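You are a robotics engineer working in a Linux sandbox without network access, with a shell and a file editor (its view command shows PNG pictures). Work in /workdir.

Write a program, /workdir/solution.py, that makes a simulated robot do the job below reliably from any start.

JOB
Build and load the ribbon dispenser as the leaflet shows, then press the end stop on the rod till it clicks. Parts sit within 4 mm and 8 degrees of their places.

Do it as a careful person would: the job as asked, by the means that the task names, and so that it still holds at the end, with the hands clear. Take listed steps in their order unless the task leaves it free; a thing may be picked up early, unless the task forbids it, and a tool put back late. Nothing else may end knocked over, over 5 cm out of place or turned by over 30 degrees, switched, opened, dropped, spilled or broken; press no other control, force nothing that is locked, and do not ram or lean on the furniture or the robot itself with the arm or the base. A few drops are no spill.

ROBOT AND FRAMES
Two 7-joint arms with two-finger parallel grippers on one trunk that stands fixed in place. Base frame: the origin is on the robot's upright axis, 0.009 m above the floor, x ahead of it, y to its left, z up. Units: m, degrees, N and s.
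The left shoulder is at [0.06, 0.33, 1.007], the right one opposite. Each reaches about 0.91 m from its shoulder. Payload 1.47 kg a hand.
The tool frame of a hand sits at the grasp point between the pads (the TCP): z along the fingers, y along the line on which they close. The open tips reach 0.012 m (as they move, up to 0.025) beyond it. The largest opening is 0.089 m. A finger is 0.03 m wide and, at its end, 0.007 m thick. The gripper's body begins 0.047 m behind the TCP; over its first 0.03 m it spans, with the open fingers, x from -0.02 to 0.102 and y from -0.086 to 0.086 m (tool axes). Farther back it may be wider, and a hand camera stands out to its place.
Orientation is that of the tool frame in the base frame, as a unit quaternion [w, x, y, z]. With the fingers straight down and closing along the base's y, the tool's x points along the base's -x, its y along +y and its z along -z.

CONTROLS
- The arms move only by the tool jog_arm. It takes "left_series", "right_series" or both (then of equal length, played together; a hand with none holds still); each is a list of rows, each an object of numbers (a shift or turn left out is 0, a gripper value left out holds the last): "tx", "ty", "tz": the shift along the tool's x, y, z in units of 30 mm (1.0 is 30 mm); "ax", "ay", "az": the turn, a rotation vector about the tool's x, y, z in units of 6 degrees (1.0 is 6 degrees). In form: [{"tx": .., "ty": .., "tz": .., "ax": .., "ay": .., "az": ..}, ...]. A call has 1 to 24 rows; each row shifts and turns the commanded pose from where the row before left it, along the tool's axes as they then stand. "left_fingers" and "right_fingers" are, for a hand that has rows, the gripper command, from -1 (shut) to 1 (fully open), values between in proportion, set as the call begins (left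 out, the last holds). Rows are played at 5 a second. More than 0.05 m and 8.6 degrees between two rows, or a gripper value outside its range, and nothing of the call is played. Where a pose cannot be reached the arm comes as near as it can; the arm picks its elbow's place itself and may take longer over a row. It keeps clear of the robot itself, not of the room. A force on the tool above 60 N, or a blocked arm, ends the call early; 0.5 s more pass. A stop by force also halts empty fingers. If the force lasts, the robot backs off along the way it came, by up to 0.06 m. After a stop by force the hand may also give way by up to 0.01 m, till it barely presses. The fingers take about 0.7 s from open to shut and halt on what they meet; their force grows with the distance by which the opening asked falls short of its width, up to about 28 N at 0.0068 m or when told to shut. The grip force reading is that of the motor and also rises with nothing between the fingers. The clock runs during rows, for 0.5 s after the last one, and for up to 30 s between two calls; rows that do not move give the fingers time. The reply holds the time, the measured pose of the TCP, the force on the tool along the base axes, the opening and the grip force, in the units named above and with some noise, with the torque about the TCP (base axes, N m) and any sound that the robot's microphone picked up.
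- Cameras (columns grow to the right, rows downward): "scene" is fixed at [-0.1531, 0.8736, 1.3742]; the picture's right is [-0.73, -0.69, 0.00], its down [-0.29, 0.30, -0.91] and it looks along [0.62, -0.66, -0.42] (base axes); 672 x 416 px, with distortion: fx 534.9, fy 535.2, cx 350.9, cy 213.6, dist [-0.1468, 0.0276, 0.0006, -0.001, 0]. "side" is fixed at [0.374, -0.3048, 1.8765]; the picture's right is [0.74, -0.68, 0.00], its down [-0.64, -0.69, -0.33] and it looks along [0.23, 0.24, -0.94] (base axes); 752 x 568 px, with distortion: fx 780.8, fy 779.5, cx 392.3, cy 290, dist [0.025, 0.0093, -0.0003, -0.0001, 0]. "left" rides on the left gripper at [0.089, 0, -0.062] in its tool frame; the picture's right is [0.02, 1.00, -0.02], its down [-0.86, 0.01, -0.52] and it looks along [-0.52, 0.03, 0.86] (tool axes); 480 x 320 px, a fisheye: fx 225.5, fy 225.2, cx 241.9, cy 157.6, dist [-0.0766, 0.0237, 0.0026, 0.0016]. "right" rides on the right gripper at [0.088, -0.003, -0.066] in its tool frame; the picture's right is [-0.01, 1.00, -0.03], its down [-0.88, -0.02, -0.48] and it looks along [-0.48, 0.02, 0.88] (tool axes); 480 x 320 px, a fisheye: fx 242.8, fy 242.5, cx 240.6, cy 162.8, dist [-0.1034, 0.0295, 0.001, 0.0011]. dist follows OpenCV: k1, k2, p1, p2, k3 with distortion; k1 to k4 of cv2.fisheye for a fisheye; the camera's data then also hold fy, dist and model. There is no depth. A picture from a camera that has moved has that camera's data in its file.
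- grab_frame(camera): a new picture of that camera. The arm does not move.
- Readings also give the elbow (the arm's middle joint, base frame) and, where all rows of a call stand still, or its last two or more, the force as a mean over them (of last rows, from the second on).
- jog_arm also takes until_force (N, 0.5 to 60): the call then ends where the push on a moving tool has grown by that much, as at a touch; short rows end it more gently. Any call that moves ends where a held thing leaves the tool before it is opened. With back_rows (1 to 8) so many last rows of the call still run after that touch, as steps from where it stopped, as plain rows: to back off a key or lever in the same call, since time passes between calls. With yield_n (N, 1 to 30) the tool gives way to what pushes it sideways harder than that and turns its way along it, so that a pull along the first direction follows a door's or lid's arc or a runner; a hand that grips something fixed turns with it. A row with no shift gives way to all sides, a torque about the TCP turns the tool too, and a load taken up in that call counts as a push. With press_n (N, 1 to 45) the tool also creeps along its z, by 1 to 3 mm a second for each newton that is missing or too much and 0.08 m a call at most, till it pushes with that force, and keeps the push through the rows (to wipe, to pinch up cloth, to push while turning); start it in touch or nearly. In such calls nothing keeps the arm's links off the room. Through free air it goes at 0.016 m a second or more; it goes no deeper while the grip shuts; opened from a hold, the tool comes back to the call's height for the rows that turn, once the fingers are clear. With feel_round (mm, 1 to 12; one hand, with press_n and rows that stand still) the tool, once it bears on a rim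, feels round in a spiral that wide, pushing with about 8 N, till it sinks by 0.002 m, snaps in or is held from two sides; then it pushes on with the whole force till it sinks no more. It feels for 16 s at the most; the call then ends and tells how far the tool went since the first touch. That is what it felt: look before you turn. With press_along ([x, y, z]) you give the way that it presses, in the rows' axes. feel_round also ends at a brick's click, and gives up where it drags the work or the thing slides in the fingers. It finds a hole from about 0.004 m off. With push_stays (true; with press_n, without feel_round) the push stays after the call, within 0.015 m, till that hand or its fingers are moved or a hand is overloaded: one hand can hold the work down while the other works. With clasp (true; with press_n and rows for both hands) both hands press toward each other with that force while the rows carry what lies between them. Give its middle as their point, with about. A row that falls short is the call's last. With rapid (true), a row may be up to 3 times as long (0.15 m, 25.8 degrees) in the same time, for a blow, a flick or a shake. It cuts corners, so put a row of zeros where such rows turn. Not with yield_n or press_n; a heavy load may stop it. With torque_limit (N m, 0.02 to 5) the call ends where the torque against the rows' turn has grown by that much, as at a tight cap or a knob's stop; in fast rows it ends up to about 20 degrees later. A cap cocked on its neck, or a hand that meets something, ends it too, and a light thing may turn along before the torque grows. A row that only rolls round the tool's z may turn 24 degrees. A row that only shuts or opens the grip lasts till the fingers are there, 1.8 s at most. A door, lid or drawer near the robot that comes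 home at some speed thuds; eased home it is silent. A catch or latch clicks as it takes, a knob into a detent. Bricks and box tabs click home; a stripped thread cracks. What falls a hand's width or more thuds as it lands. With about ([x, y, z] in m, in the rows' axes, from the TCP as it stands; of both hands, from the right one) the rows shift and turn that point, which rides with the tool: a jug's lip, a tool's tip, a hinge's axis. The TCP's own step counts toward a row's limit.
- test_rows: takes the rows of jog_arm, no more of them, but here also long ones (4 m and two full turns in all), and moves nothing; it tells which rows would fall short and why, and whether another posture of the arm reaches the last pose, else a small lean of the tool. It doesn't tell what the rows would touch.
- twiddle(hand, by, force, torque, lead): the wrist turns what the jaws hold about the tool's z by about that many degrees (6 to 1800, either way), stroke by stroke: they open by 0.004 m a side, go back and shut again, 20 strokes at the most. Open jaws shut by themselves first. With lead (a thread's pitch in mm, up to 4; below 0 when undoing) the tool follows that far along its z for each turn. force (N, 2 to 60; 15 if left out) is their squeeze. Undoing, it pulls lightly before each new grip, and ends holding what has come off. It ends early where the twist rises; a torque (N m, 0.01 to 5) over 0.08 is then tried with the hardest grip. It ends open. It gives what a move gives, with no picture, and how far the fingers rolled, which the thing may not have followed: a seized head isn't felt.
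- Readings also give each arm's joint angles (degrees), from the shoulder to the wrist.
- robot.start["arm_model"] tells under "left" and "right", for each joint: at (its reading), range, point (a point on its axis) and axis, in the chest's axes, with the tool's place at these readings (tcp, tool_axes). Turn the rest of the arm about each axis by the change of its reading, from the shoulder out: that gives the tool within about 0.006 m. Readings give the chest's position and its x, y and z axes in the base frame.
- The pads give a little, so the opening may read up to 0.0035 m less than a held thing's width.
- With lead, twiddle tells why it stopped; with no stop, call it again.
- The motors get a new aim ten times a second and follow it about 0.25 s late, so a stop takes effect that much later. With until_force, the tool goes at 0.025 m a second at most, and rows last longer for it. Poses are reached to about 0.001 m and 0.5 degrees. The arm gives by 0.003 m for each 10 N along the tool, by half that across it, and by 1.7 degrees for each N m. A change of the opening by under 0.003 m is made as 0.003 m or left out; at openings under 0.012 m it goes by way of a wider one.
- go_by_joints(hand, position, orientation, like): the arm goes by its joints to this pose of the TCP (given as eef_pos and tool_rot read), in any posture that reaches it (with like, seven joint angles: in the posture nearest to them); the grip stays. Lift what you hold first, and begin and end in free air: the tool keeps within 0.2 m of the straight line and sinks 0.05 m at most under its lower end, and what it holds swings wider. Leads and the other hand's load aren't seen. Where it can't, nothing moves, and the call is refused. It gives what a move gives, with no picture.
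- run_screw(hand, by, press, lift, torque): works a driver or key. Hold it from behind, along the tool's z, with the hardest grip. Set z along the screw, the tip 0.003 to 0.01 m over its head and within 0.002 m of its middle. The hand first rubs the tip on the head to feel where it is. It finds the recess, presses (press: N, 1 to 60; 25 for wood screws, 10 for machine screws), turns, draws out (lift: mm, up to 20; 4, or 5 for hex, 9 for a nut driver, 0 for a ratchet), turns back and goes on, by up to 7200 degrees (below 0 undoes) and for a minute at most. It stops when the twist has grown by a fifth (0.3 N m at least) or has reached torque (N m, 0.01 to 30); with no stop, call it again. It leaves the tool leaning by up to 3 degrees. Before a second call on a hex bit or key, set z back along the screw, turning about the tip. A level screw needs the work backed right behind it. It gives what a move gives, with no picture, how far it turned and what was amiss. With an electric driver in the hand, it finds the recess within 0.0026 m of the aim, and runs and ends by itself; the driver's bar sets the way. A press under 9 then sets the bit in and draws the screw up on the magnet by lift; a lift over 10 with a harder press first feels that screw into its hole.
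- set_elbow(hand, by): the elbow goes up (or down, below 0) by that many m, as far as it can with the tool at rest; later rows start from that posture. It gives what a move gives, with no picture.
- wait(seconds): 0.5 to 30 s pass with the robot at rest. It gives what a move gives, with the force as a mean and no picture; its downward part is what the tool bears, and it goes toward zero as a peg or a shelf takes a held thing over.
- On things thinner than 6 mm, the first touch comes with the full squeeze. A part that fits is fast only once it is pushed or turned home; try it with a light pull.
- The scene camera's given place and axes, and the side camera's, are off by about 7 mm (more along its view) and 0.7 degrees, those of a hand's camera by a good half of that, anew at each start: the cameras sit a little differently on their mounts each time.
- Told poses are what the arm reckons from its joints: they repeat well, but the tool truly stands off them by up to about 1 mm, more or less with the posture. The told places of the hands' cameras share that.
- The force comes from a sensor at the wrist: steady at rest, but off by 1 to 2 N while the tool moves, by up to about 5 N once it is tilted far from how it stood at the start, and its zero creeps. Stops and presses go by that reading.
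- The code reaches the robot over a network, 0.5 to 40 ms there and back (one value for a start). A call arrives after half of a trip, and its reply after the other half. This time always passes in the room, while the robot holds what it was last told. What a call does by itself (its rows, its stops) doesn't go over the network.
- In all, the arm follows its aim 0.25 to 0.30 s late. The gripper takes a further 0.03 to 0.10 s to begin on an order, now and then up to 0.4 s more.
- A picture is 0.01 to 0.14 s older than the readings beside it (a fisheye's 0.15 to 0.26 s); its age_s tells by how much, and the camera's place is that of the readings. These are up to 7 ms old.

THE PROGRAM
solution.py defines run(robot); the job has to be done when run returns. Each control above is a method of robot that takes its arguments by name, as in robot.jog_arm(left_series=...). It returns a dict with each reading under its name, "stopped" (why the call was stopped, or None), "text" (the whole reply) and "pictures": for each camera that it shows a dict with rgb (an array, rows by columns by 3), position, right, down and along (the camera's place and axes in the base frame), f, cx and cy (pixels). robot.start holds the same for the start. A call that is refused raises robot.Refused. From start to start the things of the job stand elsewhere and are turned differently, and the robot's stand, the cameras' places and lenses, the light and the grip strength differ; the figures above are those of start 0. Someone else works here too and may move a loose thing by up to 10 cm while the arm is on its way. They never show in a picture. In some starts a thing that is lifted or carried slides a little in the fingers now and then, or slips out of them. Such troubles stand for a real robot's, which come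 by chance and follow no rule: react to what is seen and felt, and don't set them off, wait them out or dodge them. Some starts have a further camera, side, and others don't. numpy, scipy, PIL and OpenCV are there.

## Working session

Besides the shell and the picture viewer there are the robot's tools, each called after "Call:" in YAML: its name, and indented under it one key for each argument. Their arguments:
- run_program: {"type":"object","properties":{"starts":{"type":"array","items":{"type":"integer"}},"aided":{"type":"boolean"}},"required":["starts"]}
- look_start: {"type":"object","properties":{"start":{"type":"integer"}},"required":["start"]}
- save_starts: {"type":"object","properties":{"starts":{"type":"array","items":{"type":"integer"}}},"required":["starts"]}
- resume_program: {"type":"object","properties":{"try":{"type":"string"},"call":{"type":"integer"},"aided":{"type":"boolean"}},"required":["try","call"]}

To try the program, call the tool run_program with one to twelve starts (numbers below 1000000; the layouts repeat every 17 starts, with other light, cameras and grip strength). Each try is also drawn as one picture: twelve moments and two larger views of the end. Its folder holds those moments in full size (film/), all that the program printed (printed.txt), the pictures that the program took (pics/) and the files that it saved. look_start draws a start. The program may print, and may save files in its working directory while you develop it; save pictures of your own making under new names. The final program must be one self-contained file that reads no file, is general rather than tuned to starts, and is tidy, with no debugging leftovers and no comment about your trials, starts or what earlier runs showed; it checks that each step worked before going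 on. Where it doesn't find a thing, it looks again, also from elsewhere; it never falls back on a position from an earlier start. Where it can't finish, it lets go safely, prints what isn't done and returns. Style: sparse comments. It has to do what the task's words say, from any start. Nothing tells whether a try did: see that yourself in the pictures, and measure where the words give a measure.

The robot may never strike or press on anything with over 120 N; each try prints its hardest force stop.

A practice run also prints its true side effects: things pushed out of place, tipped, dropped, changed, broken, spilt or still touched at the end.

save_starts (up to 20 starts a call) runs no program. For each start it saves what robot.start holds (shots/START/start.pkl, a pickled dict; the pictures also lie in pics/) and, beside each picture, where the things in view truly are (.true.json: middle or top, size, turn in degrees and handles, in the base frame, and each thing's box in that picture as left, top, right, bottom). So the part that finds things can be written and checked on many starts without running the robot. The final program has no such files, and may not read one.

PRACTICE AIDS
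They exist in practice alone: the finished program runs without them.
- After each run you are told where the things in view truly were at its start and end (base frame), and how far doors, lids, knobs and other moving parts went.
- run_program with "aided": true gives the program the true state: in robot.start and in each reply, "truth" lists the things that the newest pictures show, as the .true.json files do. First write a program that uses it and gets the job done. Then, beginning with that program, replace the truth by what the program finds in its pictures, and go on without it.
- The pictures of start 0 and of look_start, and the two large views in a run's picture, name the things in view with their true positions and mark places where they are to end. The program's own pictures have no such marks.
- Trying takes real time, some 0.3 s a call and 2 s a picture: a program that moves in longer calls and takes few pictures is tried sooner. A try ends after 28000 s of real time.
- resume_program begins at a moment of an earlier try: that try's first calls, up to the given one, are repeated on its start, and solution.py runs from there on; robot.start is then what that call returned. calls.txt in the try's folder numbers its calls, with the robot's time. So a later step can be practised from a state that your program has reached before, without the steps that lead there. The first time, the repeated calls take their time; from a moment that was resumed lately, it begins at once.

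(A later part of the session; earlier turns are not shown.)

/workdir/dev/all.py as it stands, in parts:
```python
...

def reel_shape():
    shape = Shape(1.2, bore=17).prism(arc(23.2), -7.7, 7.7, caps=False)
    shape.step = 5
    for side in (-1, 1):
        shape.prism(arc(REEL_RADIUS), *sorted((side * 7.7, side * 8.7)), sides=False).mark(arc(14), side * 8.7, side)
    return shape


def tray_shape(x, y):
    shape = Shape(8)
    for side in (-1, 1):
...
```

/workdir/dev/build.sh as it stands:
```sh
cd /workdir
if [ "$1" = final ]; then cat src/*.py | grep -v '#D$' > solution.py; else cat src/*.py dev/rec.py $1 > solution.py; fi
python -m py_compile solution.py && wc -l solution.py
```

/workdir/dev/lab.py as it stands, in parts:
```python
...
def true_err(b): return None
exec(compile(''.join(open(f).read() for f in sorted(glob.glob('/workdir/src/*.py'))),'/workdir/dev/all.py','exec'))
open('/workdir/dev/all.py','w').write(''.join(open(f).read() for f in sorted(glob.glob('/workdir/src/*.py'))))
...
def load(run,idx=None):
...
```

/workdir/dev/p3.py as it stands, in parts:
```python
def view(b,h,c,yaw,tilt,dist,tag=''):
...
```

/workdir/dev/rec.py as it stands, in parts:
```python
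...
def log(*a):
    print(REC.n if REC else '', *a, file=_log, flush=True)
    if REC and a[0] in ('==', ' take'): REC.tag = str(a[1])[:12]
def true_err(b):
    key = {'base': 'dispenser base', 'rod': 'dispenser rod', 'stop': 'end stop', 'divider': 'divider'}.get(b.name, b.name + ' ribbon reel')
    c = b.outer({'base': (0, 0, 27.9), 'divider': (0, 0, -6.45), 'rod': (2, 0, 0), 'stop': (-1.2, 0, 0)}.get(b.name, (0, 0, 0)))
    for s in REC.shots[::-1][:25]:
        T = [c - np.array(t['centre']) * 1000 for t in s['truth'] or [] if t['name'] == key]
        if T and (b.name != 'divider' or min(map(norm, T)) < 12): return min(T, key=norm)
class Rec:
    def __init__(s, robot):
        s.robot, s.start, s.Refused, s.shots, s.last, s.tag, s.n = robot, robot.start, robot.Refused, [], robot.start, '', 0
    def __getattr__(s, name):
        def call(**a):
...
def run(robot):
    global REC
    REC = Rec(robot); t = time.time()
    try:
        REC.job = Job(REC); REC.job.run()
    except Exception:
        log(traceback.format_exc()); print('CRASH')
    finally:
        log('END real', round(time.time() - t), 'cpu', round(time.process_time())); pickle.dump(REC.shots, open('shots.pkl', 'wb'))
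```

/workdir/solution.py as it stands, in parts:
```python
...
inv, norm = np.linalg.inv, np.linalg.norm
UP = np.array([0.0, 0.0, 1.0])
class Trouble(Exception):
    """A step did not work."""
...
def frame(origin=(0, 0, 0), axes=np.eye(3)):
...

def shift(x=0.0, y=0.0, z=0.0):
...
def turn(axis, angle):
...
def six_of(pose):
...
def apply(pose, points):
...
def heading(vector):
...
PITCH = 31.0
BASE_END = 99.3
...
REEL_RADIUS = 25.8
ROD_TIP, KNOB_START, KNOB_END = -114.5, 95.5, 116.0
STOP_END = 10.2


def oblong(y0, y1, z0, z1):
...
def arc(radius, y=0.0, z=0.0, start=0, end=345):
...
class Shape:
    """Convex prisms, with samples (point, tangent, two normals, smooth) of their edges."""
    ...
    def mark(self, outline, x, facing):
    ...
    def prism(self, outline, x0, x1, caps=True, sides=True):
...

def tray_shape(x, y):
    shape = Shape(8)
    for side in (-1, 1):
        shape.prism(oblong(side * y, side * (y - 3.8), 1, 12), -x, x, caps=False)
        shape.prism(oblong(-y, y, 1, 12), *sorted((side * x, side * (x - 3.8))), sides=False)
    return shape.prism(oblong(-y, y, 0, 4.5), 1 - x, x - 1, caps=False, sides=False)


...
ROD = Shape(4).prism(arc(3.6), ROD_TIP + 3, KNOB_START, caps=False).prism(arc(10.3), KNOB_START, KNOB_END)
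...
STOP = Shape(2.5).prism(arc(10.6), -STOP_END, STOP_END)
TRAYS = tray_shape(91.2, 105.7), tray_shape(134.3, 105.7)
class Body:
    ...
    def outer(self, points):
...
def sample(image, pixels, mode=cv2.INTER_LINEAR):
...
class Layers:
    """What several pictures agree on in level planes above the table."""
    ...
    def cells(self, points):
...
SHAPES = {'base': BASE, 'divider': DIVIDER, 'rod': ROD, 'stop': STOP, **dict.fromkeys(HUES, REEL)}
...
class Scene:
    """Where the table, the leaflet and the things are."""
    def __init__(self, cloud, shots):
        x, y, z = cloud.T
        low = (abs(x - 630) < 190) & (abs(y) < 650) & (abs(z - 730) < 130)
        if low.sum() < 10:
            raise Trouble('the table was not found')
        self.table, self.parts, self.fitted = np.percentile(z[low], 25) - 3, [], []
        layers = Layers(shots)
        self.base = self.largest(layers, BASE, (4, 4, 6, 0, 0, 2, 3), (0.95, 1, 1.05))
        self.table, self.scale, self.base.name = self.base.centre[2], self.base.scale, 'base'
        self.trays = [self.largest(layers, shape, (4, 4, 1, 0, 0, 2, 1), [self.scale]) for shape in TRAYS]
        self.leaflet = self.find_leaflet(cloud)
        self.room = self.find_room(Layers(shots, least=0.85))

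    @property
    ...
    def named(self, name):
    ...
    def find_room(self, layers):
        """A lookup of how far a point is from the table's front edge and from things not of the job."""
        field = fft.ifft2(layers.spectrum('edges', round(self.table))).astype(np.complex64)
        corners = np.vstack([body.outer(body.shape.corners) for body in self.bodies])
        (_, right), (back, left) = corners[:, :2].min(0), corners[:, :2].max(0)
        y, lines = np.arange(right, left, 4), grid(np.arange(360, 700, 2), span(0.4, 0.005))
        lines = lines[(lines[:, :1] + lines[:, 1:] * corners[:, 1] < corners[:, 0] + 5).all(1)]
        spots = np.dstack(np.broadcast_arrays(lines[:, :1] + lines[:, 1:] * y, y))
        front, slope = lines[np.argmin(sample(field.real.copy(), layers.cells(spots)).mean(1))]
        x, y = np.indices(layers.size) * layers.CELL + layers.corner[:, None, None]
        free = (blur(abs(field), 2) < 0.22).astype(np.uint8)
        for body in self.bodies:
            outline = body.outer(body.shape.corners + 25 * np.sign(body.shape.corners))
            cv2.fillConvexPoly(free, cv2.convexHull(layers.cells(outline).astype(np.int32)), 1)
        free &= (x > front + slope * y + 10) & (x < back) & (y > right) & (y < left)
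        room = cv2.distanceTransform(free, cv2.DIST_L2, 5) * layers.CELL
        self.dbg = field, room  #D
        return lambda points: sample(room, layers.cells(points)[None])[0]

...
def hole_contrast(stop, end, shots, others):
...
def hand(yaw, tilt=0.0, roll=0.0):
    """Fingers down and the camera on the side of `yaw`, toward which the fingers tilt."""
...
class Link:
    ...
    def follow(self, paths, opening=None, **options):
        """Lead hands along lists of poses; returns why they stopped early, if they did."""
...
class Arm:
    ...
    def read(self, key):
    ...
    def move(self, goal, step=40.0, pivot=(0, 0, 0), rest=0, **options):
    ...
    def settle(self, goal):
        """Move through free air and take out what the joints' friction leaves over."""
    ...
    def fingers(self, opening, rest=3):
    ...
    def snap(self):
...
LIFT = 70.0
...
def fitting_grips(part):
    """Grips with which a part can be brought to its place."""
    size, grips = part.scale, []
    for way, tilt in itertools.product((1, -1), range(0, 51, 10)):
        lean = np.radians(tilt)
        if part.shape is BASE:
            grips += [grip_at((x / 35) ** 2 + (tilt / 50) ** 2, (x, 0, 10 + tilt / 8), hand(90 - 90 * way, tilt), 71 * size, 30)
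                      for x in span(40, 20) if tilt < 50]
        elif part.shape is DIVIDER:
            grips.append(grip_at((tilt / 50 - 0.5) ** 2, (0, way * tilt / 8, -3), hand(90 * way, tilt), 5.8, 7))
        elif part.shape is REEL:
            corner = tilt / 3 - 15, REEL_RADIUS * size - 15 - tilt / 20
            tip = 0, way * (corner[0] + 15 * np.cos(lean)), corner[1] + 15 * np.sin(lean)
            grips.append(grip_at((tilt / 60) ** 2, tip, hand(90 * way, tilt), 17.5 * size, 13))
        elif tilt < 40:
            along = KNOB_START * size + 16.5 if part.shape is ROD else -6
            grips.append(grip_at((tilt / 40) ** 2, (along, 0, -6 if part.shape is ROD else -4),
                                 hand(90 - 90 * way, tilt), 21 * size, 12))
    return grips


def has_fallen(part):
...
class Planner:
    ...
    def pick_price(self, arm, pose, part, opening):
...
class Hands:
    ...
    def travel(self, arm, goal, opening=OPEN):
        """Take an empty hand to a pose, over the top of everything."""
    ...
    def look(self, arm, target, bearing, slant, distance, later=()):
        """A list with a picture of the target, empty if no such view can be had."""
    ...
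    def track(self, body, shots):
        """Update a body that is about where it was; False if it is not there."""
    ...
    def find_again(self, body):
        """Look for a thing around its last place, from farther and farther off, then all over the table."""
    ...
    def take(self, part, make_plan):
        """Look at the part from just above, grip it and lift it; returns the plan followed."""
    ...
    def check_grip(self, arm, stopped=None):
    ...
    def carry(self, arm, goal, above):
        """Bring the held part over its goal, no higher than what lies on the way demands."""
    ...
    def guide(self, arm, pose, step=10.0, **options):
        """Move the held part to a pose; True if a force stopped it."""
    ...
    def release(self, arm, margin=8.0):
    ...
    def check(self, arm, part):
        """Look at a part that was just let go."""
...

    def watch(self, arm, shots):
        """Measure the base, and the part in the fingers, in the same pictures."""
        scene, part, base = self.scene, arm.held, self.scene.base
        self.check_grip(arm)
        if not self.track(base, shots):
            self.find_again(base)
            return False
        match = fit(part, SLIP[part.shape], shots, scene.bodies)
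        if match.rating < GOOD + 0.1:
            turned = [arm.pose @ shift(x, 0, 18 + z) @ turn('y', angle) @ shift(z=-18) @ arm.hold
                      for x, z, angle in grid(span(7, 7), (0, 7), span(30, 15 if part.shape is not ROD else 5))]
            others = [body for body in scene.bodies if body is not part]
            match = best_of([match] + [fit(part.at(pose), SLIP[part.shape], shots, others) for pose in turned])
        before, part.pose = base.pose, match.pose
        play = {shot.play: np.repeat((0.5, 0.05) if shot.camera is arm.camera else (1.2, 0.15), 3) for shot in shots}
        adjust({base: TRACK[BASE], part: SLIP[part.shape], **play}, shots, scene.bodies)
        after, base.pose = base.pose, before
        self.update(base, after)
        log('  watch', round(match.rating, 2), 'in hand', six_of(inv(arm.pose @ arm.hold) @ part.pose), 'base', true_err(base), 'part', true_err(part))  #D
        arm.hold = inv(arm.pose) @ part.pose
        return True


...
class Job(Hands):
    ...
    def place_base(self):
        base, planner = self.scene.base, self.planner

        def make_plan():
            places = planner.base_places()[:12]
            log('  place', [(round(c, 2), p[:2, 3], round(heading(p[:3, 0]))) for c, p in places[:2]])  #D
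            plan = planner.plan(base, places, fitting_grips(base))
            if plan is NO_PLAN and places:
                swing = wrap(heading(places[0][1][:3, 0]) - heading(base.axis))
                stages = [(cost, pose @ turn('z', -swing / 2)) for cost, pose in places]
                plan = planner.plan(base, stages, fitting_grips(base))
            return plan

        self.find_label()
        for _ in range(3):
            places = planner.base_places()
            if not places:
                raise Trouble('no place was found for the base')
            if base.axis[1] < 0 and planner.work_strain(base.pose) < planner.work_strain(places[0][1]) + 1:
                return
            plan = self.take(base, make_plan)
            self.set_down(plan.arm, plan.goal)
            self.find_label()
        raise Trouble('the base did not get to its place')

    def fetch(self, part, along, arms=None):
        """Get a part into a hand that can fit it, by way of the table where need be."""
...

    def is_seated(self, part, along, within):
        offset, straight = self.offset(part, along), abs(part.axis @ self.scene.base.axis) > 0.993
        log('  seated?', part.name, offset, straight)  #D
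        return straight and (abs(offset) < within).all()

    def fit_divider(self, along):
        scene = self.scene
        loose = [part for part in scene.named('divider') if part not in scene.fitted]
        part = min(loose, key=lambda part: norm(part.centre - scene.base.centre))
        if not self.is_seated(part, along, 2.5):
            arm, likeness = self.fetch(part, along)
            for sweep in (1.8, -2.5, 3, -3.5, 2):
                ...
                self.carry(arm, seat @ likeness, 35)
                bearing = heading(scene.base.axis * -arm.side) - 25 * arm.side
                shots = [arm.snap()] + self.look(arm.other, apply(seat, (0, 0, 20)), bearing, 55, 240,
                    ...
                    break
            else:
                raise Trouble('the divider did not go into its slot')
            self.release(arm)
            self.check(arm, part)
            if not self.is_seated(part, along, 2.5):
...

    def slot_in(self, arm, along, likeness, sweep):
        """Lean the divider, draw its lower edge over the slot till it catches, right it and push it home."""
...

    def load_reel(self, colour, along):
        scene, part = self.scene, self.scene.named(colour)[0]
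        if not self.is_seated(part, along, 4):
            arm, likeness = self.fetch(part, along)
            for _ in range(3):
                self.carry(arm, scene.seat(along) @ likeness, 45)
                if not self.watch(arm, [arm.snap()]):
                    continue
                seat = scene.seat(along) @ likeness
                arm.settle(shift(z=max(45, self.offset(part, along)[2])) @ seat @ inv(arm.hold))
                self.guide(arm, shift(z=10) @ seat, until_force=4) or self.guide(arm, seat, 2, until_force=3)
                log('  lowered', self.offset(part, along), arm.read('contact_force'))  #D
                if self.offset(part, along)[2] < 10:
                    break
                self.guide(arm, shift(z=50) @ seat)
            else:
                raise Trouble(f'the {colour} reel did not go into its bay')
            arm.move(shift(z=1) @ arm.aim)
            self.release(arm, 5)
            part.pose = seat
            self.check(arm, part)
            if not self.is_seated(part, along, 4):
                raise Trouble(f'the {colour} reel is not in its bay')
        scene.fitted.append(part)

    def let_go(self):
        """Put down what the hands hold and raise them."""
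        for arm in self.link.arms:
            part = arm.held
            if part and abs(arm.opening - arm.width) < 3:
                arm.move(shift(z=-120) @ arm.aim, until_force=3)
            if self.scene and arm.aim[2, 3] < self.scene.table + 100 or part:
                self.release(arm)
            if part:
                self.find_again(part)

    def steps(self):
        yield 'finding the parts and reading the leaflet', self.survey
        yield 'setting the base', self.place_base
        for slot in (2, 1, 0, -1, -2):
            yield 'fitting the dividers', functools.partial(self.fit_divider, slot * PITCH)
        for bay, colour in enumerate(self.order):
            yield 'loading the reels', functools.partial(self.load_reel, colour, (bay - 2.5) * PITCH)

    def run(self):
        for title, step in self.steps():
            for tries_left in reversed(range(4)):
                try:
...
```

```bash
cd /workdir && cat > dev/ed.py <<'E'
def sub(p,old,new,count=1):
    p='/workdir/src/'+p+'.py' if '/' not in p else p
    s=open(p).read(); assert s.count(old)>=1,('missing',old[:60]); assert count!=1 or s.count(old)==1,('many',old[:60])
    open(p,'w').write(s.replace(old,new))
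def between(p,a,b,new):
    p='/workdir/src/'+p+'.py' if '/' not in p else p
    s=open(p).read(); i=s.index(a); j=s.index(b,i+1) if b else len(s)
    open(p,'w').write(s[:i]+new+s[j:])
E
python - <<'E'
exec(open('/workdir/dev/ed.py').read())
between('20_shapes','def reel_shape','def tray_shape','''def reel_shape():
    shape, rim = Shape(1.5, bore=17).prism(arc(23.9), -7.7, 7.7, caps=False), arc(REEL_RADIUS)
    shape.step = 4
    for side in (-1, 1):
        shape.prism(rim, *sorted((side * 7.7, side * 8.7)), caps=False, sides=False)
        shape.mark(rim, side * 8.7, side).mark(rim, side * 8.7, -side).mark(arc(14), side * 8.7, side)
    return shape


''')
sub('20_shapes',"STOP_END = 10.2\n","STOP_END = 10.2\nROD_SEAT, STOP_SEAT = BASE_END - KNOB_START, -BASE_END - STOP_END - 1\n")
sub('70_plan',"        elif tilt < 40:\n","        elif tilt < (40 if (way < 0) == (part.shape is ROD) else 10):\n")
between('80_hands','    def watch(self','        if not self.track(base, shots):\n            self.find_again(base)\n            return False','''    def watch(self, arm, target, views, later=()):
        """Measure the base, and the part in the fingers, with both cameras; returns the pictures."""
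        scene, part, base = self.scene, arm.held, self.scene.base
        shots = []
        for bearing, slant, distance in views:
            shots += self.look(arm.other, target, heading(base.axis) + 90 - bearing * arm.other.side, slant, distance,
                               [pose @ inv(arm.hold) for pose in later])
        shots.append(arm.snap())
        self.check_grip(arm)
''')
sub('80_hands',"            self.find_again(base)\n            return False","            self.find_again(base)\n            return []")
sub('80_hands',"        arm.hold = inv(arm.pose) @ part.pose\n        return True","        arm.hold = inv(arm.pose) @ part.pose\n        return shots")
between('90_job',"                bearing = heading(scene.base.axis * -arm.side)","                    break\n            else:\n                raise Trouble('the divider did not",
"""                seen = self.watch(arm, apply(seat, (0, 0, 20)), [(65, 55, 240)], [seat @ likeness])
                if seen and self.slot_in(arm, along, likeness, sweep):
""")
between('90_job',"    def load_reel","    def let_go",'''    def load_reel(self, colour, along):
        scene, part = self.scene, self.scene.named(colour)[0]
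        if not self.is_seated(part, along, (6, 4, 4), 10):
            arm, likeness = self.fetch(part, along)
            for _ in range(3):
                seat = scene.seat(along) @ likeness
                self.carry(arm, seat, 48)
                if not self.watch(arm, seat[:3, 3] + UP * 25, [(65, 55, 240)], [seat]):
                    continue
                seat = scene.seat(along) @ likeness
                arm.settle(shift(z=48) @ seat @ inv(arm.hold))
                self.guide(arm, shift(z=10) @ seat, until_force=4) or self.guide(arm, seat, 2, until_force=3)
                log('  lowered', self.offset(part, along), arm.read('contact_force'))  #D
                if self.offset(part, along)[2] < 10:
                    break
                self.guide(arm, shift(z=50) @ seat)
            else:
                raise Trouble(f'the {colour} reel did not go into its bay')
            arm.move(shift(z=1) @ arm.aim)
            self.release(arm, 5)
            part.pose = seat
            self.check(arm, part)
            if not self.is_seated(part, along, (6, 4, 4), 10):
                raise Trouble(f'the {colour} reel is not in its bay')
        scene.fitted.append(part)

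    def brace(self, arm, poses, opening, gap):
        """Stand the fingers `gap` outward of the easiest of these poses."""
        scene = self.scene
        outward = frame(scene.base.axis * -arm.side * gap)
        pose = min(poses, key=lambda pose: self.planner.pick_price(arm, outward @ pose, None, opening))
        self.travel(arm, shift(z=LIFT) @ outward @ pose, opening)
        arm.fingers(opening)
        if arm.move(outward @ pose, 10, until_force=5):
            raise Trouble(f'the {arm.name} hand met something beside the base')
        return pose

    def thread_rod(self):
        scene, rod, (left, right) = self.scene, self.scene.named('rod')[0], self.link.arms
        if not self.is_seated(rod, ROD_SEAT, (6, 3, 3), 3):
            _, likeness = self.fetch(rod, ROD_SEAT, [right])
            for y, z in ((0, 0), (0, 0), (0, 2), (0, -2), (2, 0), (-2, 0)):
                start = scene.seat(BASE_END - ROD_TIP + 8) @ likeness
                if norm(rod.centre - start[:3, 3]) > 15:
                    self.carry(right, start, 30)
                self.guide(right, start, until_force=4)
                if self.watch(right, scene.seat(BASE_END + 10)[:3, 3], [(30, 10, 200), (-5, 65, 200)]) \\
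                        and self.push_through(shift(0, y, z) @ likeness):
                    break
            else:
                raise Trouble('the rod did not go through the holes')
            self.release(right)
            self.check(right, rod)
            if not self.is_seated(rod, ROD_SEAT, (6, 3, 3), 3):
                raise Trouble('the rod is not through the base')
        scene.fitted.append(rod)

    def push_through(self, likeness):
        """Slide the rod home while the left hand backs the base; draw it out again if it jams."""
        scene, (left, right) = self.scene, self.link.arms
        start = scene.seat(BASE_END - ROD_TIP + 8) @ likeness
        wall = scene.seat(-BASE_END) @ shift(-16)
        backing = self.brace(left, [wall @ turn('x', roll) @ hand(180) @ shift(z=-15) for roll in (0, 10, 20)], 28, 8)
        left.move(backing, 3, until_force=3)
        right.settle(start @ inv(right.hold))
        entry = scene.seat(BASE_END)
        for axis, angle in (('y', 0), ('y', 0.8), ('y', -0.8), ('z', 0.8), ('z', -0.8)):
            def line(along):
                return entry @ turn(axis, angle) @ inv(entry) @ scene.seat(along) @ likeness

            if angle:
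                self.guide(right, line(self.offset(right.held, 0)[0] / scene.scale + 8))
            self.guide(right, line(ROD_SEAT - 4), until_force=6)
            short = self.offset(right.held, ROD_SEAT)[0]
            log('  pushed', self.offset(right.held, ROD_SEAT), right.read('contact_force'), left.read('contact_force'))  #D
            if not 2 < short < 195:
                break
        if short > 2:
            self.guide(right, start)
        left.move(frame(scene.base.axis * -25) @ left.aim, 10)
        left.move(shift(z=LIFT) @ left.aim)
        return short <= 2

    def find_hole(self, stop):
        """Turn the end stop's frame so that its hole is on the +x face."""
        views = [(end, arm) for end in (-1, 1) for arm in self.link.arms]
        for end, arm in sorted(views, key=lambda view: norm(stop.outer((view[0] * 150, 0, 0)) - view[1].shoulder)):
            shots = self.look(arm, stop.centre, heading(-end * stop.axis), 50, 190)
            if shots and not self.track(stop, shots):
                self.find_again(stop)
                continue
            darker = hole_contrast(stop, end, shots, [body for body in self.scene.bodies if body is not stop])
            log('  hole', end, arm.name, darker)  #D
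            if darker is not None and abs(darker - 0.22) > 0.08:
                if (darker > 0.22) == (end < 0):
                    stop.pose = stop.pose @ turn('z', 180)
                return
        raise Trouble('the hole in the end stop was not seen')

    def press_poses(self, arm, along):
        """Poses in which the back of the shut fingers lies across the rod's line."""
        return [self.scene.seat(along) @ shift(-13 * arm.side) @ hand(90, tilt) @ shift(z=-8) for tilt in (10, 20, 30)]

    def fit_stop(self):
        scene, stop, (left, right) = self.scene, self.scene.named('stop')[0], self.link.arms
        if not self.is_seated(stop, STOP_SEAT, (9, 4, 4), 15):
            _, likeness = self.fetch(stop, STOP_SEAT, [left])
            for y, z in ((0, 0), (0, -2), (0, 2), (2, 0), (-2, 0)):
                start = scene.seat(STOP_SEAT - 25) @ likeness
                if norm(stop.centre - start[:3, 3]) > 15:
                    self.carry(left, start, 30)
                self.guide(left, start, until_force=4)
                if self.watch(left, start[:3, 3], [(35, 60, 200)]) and self.slide_on(shift(0, y, z - 0.7) @ likeness):
                    break
            else:
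                raise Trouble('the end stop did not go onto the rod')
            self.release(left)
            self.check(left, stop)
            if not self.is_seated(stop, STOP_SEAT, (9, 4, 4), 15):
                raise Trouble('the end stop is not on the rod')
        scene.fitted.append(stop)

    def slide_on(self, likeness):
        """Push the end stop over the rod's tip while the right hand backs the knob."""
        scene, (left, right) = self.scene, self.link.arms
        backing = self.brace(right, self.press_poses(right, ROD_SEAT + KNOB_END + 2), 0, 15)
        right.move(backing, 3, until_force=3)
        start = scene.seat(STOP_SEAT - 25) @ likeness
        left.settle(scene.seat(STOP_SEAT - 18) @ likeness @ inv(left.hold))
        left.move(frame(scene.base.axis * 30) @ left.aim, 3, until_force=7)
        self.check_grip(left)
        short = (right.pose - backing)[:3, 3] @ scene.base.axis - self.offset(left.held, STOP_SEAT)[0]
        log('  slid', round(short, 1), self.offset(left.held, STOP_SEAT), right.read('contact_force'), left.read('contact_force'))  #D
        right.move(frame(scene.base.axis * 15) @ right.aim, 3)
        if short > 7:
            self.guide(left, start)
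        return short <= 7

    def press(self):
        """Squeeze the end stop and the knob between the backs of both hands till the stop clicks."""
        scene, link = self.scene, self.link
        ends = {link.left: STOP_SEAT - STOP_END - 5, link.right: ROD_SEAT + KNOB_END + 2}
        for arm, along in ends.items():
            self.brace(arm, self.press_poses(arm, along), 0, 15)

        def close_in(distance, rows):
            link.follow({arm: [frame(scene.base.axis * arm.side * distance * (k + 1) / rows) @ arm.aim for k in range(rows)]
                         for arm in link.arms})
            return max(-arm.side * arm.read('contact_force') @ scene.base.axis for arm in link.arms)

        travelled = force = 0
        while force < 50 and travelled < 100:
            force, travelled = close_in(3, 2), travelled + 3
            log('  press', travelled, round(norm((link.left.pose - link.right.pose)[:3, 3]), 1), *[x for a in link.arms for x in (a.read('contact_force'), six_of(inv(a.aim) @ a.pose))])  #D
        close_in(-travelled, travelled // 3)
        for arm in link.arms:
            arm.move(shift(z=LIFT) @ arm.aim, 15)
        self.check(link.left, scene.named('stop')[0])
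        self.check(link.right, scene.named('rod')[0])

''')
between('90_job',"    def is_seated","    def fit_divider",'''    def is_seated(self, part, along, within, askew):
        offset, straight = self.offset(part, along), abs(part.axis @ self.scene.base.axis) > np.cos(np.radians(askew))
        if norm(offset) < 30: log('  seated?', part.name, offset, straight)  #D
        return straight and (abs(offset) < within).all()

''')
sub('90_job',"along, 2.5)","along, 3, 7)",2)
sub('90_job',"""        for _ in range(3):
            plan = self.take(part, make_plan)
            if norm""","""        for _ in range(3):
            if part.shape is STOP and not has_fallen(part):
                self.find_hole(part)
            plan = self.take(part, make_plan)
            if norm""")
sub('90_job',"(bay - 2.5) * PITCH)\n","""(bay - 2.5) * PITCH)
        yield 'threading the rod', self.thread_rod
        yield 'putting on the end stop', self.fit_stop
        yield 'pressing the end stop home', self.press
""")
sub('50_scene',"        self.room = self.find_room(Layers(shots, least=0.85))\n","        self.room = self.find_room(Layers(shots, least=0.85))\n")
sub('50_scene',"        self.dbg = field, room  #D\n","        self.dbg = room  #D\n")
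# checkpoints
sub('/workdir/dev/rec.py',"    if REC and a[0] in ('==', ' take'): REC.tag = str(a[1])[:12]\n","""    if REC and a[0] in ('==', ' take'): REC.tag = str(a[1])[:12]
    if REC and a[0] == '==' and REC.job.planner:
        j = REC.job; sc = j.scene
        REC.marks[REC.n] = dict(B=[(b.name, b.pose, b.scale) for b in sc.bodies], fitted=[sc.parts.index(p) for p in sc.fitted], order=j.order, page=j.link.page,
            table=sc.table, room=np.minimum(sc.dbg, 255).astype(np.uint8), arms=[(a.camera.pose, a.camera.white, a.camera.wood, a.aim) for a in j.link.arms])
""")
sub('/workdir/dev/rec.py',"robot.start, '', 0\n","robot.start, '', 0; s.marks = {}\n")
sub('/workdir/dev/rec.py',"        REC.job = Job(REC); REC.job.run()\n","        REC.job = Job(REC)\n        if 'MARK' in globals(): restore(REC.job)\n        REC.job.run()\n")
sub('/workdir/dev/rec.py',"open('shots.pkl', 'wb'))\n","""open('shots.pkl', 'wb')); pickle.dump(REC.marks, open('marks.pkl', 'wb'))
def restore(j):
    import base64, zlib
    m = pickle.loads(zlib.decompress(base64.b64decode(MARK))); sc = j.scene = Scene.__new__(Scene); REC.n = m['n']
    B = [Body(SHAPES[n] if n else TRAYS[k - 1], p, s, n) for k, (n, p, s) in enumerate(m['B'])]
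    sc.base, sc.trays, sc.parts, sc.table, sc.scale, sc.dbg = B[0], B[1:3], B[3:], m['table'], B[0].scale, m['room'].astype(np.float32)
    sc.fitted = [sc.parts[k] for k in m['fitted']]; L = Layers([]); sc.room = lambda p: sample(sc.dbg, L.cells(p)[None])[0]
    j.order, j.link.page, j.planner = m['order'], m['page'], Planner(j.link, sc)
    for a, x in zip(j.link.arms, m['arms']): a.camera.pose, a.camera.white, a.camera.wood, a.aim = x
    steps = j.steps; j.steps = lambda: list(steps())[(2 + len(sc.fitted) if sc.fitted else 1):]
""")
E
cat > dev/resume.py <<'E'
"""python dev/resume.py RUN [CALL]: builds solution.py that continues from that checkpoint"""
import sys,pickle,zlib,base64,os
M=pickle.load(open(f'/workdir/runs/{sys.argv[1]}/marks.pkl','rb')); print({k:len(m['fitted']) for k,m in M.items()})
n=int(sys.argv[2]); m=M[n]; m['n']=n
open('/tmp/mark.py','w').write('MARK = %r\n'%base64.b64encode(zlib.compress(pickle.dumps(m))).decode()+(open(sys.argv[3]).read() if len(sys.argv)>3 else ''))
os.system('bash /workdir/dev/build.sh /tmp/mark.py')
E
bash dev/build.sh
```

```text
1825 solution.py
```

Call:
run_program:
  starts: [0,13,14,8]
  aided: true

```text
start 0: the program ran to its end; ended at 453 s after 338 calls; force stops 0; side effects: none; picture: runs/016_start0/film.png
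truly, at the start (base frame, m): dispenser base middle [0.705, 0.038, 0.738], turned -153.0 degrees; green ribbon reel middle [0.593, 0.262, 0.741], turned 32.0 degrees; orange ribbon reel middle [0.652, 0.359, 0.741], turned 26.0 degrees; purple ribbon reel middle [0.565, 0.305, 0.74], turned -72.0 degrees; red ribbon reel middle [0.679, 0.316, 0.742], turned 83.0 degrees; blue ribbon reel middle [0.706, 0.273, 0.742], turned 88.0 degrees; yellow ribbon reel middle [0.62, 0.218, 0.74], turned -41.0 degrees; divider middle [0.771, -0.167, 0.735], turned 80.0 degrees; divider middle [0.758, -0.224, 0.735], turned 87.0 degrees; divider middle [0.761, -0.268, 0.735], turned 95.0 degrees; divider middle [0.748, -0.293, 0.735], turned 80.0 degrees; divider middle [0.731, -0.352, 0.735], turned 79.0 degrees; dispenser rod middle [0.682, -0.238, 0.73], turned -56.0 degrees; end stop middle [0.644, -0.166, 0.727], turned -10.0 degrees; reel tray middle [0.636, 0.289, 0.721], turned -58.0 degrees
truly, at the end (base frame, m): dispenser base middle [0.641, 0.032, 0.738], turned -92.0 degrees; green ribbon reel middle [0.593, 0.262, 0.741], turned 32.0 degrees; orange ribbon reel middle [0.652, 0.359, 0.741], turned 26.0 degrees; purple ribbon reel middle [0.565, 0.305, 0.74], turned -72.0 degrees; red ribbon reel middle [0.679, 0.316, 0.742], turned 83.0 degrees; blue ribbon reel middle [0.706, 0.273, 0.742], turned 88.0 degrees; yellow ribbon reel middle [0.62, 0.218, 0.74], turned -41.0 degrees; divider middle [0.64, -0.027, 0.742], turned 88.0 degrees; divider middle [0.641, 0.002, 0.742], turned 88.0 degrees; divider middle [0.641, 0.032, 0.742], turned 88.0 degrees; divider middle [0.642, 0.062, 0.742], turned 88.0 degrees; divider middle [0.743, -0.353, 0.728], turned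 80.0 degrees; dispenser rod middle [0.682, -0.237, 0.73], turned -10.0 degrees; end stop middle [0.643, -0.166, 0.727], turned 170.0 degrees; divider tray middle [0.696, -0.24, 0.72], turned -100.0 degrees; reel tray middle [0.636, 0.289, 0.721], turned -58.0 degrees
Not done: fitting the dividers and what follows, as no way was found to take the divider.

start 13: the program ran to its end; ended at 1799 s after 1409 calls; force stops 0; side effects: none; picture: runs/016_start13/film.png
truly, at the start (base frame, m): dispenser base middle [0.7, -0.102, 0.747], turned -116.0 degrees; green ribbon reel middle [0.661, 0.107, 0.752], turned 129.0 degrees; orange ribbon reel middle [0.767, 0.106, 0.75], turned -104.0 degrees; purple ribbon reel middle [0.662, 0.213, 0.75], turned -82.0 degrees; yellow ribbon reel middle [0.768, 0.211, 0.75], turned 109.0 degrees; red ribbon reel middle [0.661, 0.16, 0.752], turned -157.0 degrees; blue ribbon reel middle [0.767, 0.159, 0.751], turned -179.0 degrees; divider middle [0.679, -0.302, 0.745], turned 70.0 degrees; divider middle [0.672, -0.345, 0.745], turned 60.0 degrees; divider middle [0.681, -0.376, 0.745], turned 79.0 degrees; divider middle [0.672, -0.42, 0.745], turned 79.0 degrees; divider middle [0.673, -0.452, 0.745], turned 78.0 degrees; dispenser rod middle [0.606, -0.361, 0.74], turned -175.0 degrees; end stop middle [0.567, -0.284, 0.737], turned 168.0 degrees; reel tray middle [0.714, 0.159, 0.73], turned -91.0 degrees; divider tray middle [0.62, -0.364, 0.729], turned -101.0 degrees
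truly, at the end (base frame, m): dispenser base middle [0.684, -0.076, 0.747], turned -99.0 degrees; green ribbon reel middle [0.696, 0.001, 0.757], turned -9.0 degrees; orange ribbon reel middle [0.691, -0.03, 0.757], turned -9.0 degrees; purple ribbon reel middle [0.686, -0.063, 0.758], turned -4.0 degrees; yellow ribbon reel middle [0.682, -0.09, 0.757], turned -9.0 degrees; red ribbon reel middle [0.677, -0.12, 0.757], turned -9.0 degrees; blue ribbon reel middle [0.672, -0.149, 0.758], turned -11.0 degrees; divider middle [0.675, -0.137, 0.752], turned 81.0 degrees; divider middle [0.679, -0.106, 0.752], turned 81.0 degrees; divider middle [0.684, -0.076, 0.752], turned 81.0 degrees; divider middle [0.689, -0.045, 0.752], turned 81.0 degrees; divider middle [0.694, -0.015, 0.752], turned 81.0 degrees; dispenser rod middle [0.683, -0.082, 0.758], turned -9.0 degrees; end stop middle [0.702, 0.035, 0.758], turned 170.0 degrees; divider tray middle [0.62, -0.366, 0.729], turned -102.0 degrees; powdered card middle [0.549, 0.769, 0.76], turned -12.0 degrees
Not done: pressing the end stop home and what follows, as the stop was not found.

start 14: the program ran to its end; ended at 459 s after 341 calls; force stops 0; side effects: none; picture: runs/016_start14/film.png
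truly, at the start (base frame, m): dispenser base middle [0.687, -0.045, 0.75], turned -91.0 degrees; blue ribbon reel middle [0.672, 0.118, 0.754], turned 179.0 degrees; orange ribbon reel middle [0.682, 0.224, 0.753], turned -76.0 degrees; yellow ribbon reel middle [0.788, 0.213, 0.754], turned -84.0 degrees; purple ribbon reel middle [0.783, 0.161, 0.754], turned 179.0 degrees; red ribbon reel middle [0.778, 0.108, 0.753], turned -119.0 degrees; green ribbon reel middle [0.677, 0.171, 0.754], turned 179.0 degrees; divider middle [0.67, -0.247, 0.748], turned 91.0 degrees; divider middle [0.649, -0.28, 0.748], turned 105.0 degrees; divider middle [0.671, -0.319, 0.748], turned 77.0 degrees; divider middle [0.669, -0.395, 0.748], turned 88.0 degrees; divider middle [0.674, -0.424, 0.748], turned 91.0 degrees; dispenser rod middle [0.595, -0.338, 0.743], turned -11.0 degrees; end stop middle [0.54, -0.272, 0.74], turned -179.0 degrees; divider tray middle [0.61, -0.337, 0.732], turned -89.0 degrees; note card middle [0.455, 0.838, 0.762], turned -7.0 degrees
truly, at the end (base frame, m): dispenser base middle [0.687, -0.045, 0.75], turned -91.0 degrees; blue ribbon reel middle [0.672, 0.118, 0.754], turned 179.0 degrees; orange ribbon reel middle [0.682, 0.224, 0.753], turned -76.0 degrees; yellow ribbon reel middle [0.788, 0.213, 0.754], turned -84.0 degrees; purple ribbon reel middle [0.783, 0.161, 0.754], turned 179.0 degrees; red ribbon reel middle [0.778, 0.108, 0.753], turned -119.0 degrees; green ribbon reel middle [0.677, 0.171, 0.754], turned 179.0 degrees; divider middle [0.67, -0.247, 0.748], turned 91.0 degrees; divider middle [0.649, -0.28, 0.748], turned 105.0 degrees; divider middle [0.671, -0.319, 0.748], turned 77.0 degrees; divider middle [0.669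, -0.395, 0.748], turned 88.0 degrees; divider middle [0.674, -0.424, 0.748], turned 91.0 degrees; dispenser rod middle [0.595, -0.338, 0.743], turned -11.0 degrees; end stop middle [0.54, -0.272, 0.74], turned -179.0 degrees; divider tray middle [0.61, -0.337, 0.732], turned -89.0 degrees; dispenser leaflet middle [0.91, -0.24, 0.855], turned -102.0 degrees
Not done: finding the parts and reading the leaflet and what follows, as the leaflet could not be read.

start 8: the program ran to its end; ended at 630 s after 465 calls; force stops 0; side effects: the hand isn't clear of ribbon blue; picture: runs/016_start8/film.png
truly, at the start (base frame, m): dispenser base middle [0.672, -0.05, 0.742], turned 88.0 degrees; blue ribbon reel middle [0.634, 0.224, 0.745], turned 0.0 degrees; orange ribbon reel middle [0.736, 0.219, 0.745], turned -61.0 degrees; green ribbon reel middle [0.632, 0.173, 0.744], turned 76.0 degrees; yellow ribbon reel middle [0.733, 0.168, 0.746], turned -45.0 degrees; red ribbon reel middle [0.637, 0.275, 0.744], turned -74.0 degrees; purple ribbon reel middle [0.738, 0.27, 0.745], turned 1.0 degrees; divider middle [0.688, -0.264, 0.739], turned 85.0 degrees; divider middle [0.705, -0.292, 0.739], turned 85.0 degrees; divider middle [0.701, -0.347, 0.739], turned 85.0 degrees; divider middle [0.68, -0.391, 0.739], turned 71.0 degrees; divider middle [0.693, -0.419, 0.739], turned 85.0 degrees; dispenser rod middle [0.627, -0.328, 0.734], turned -65.0 degrees; end stop middle [0.582, -0.258, 0.731], turned 175.0 degrees; divider tray middle [0.641, -0.329, 0.724], turned -95.0 degrees; powdered card middle [0.554, 0.873, 0.755], turned -12.0 degrees
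truly, at the end (base frame, m): dispenser base middle [0.639, -0.014, 0.742], turned -90.0 degrees; blue ribbon reel middle [0.639, 0.061, 0.752], turned -2.0 degrees; orange ribbon reel middle [0.639, 0.03, 0.751], turned 0.0 degrees; green ribbon reel middle [0.639, 0.001, 0.752], turned -1.0 degrees; yellow ribbon reel middle [0.733, 0.164, 0.744], turned 67.0 degrees; red ribbon reel middle [0.637, 0.275, 0.744], turned -74.0 degrees; purple ribbon reel middle [0.738, 0.27, 0.745], turned -3.0 degrees; divider middle [0.64, -0.073, 0.746], turned 90.0 degrees; divider middle [0.64, -0.043, 0.746], turned 90.0 degrees; divider middle [0.64, -0.014, 0.746], turned 90.0 degrees; divider middle [0.64, 0.016, 0.746], turned 90.0 degrees; divider middle [0.64, 0.046, 0.746], turned 90.0 degrees; dispenser rod middle [0.627, -0.326, 0.734], turned -6.0 degrees; end stop middle [0.583, -0.257, 0.731], turned 175.0 degrees; reel tray middle [0.685, 0.222, 0.725], turned -93.0 degrees; divider tray middle [0.641, -0.328, 0.724], turned -96.0 degrees
CRASH
```

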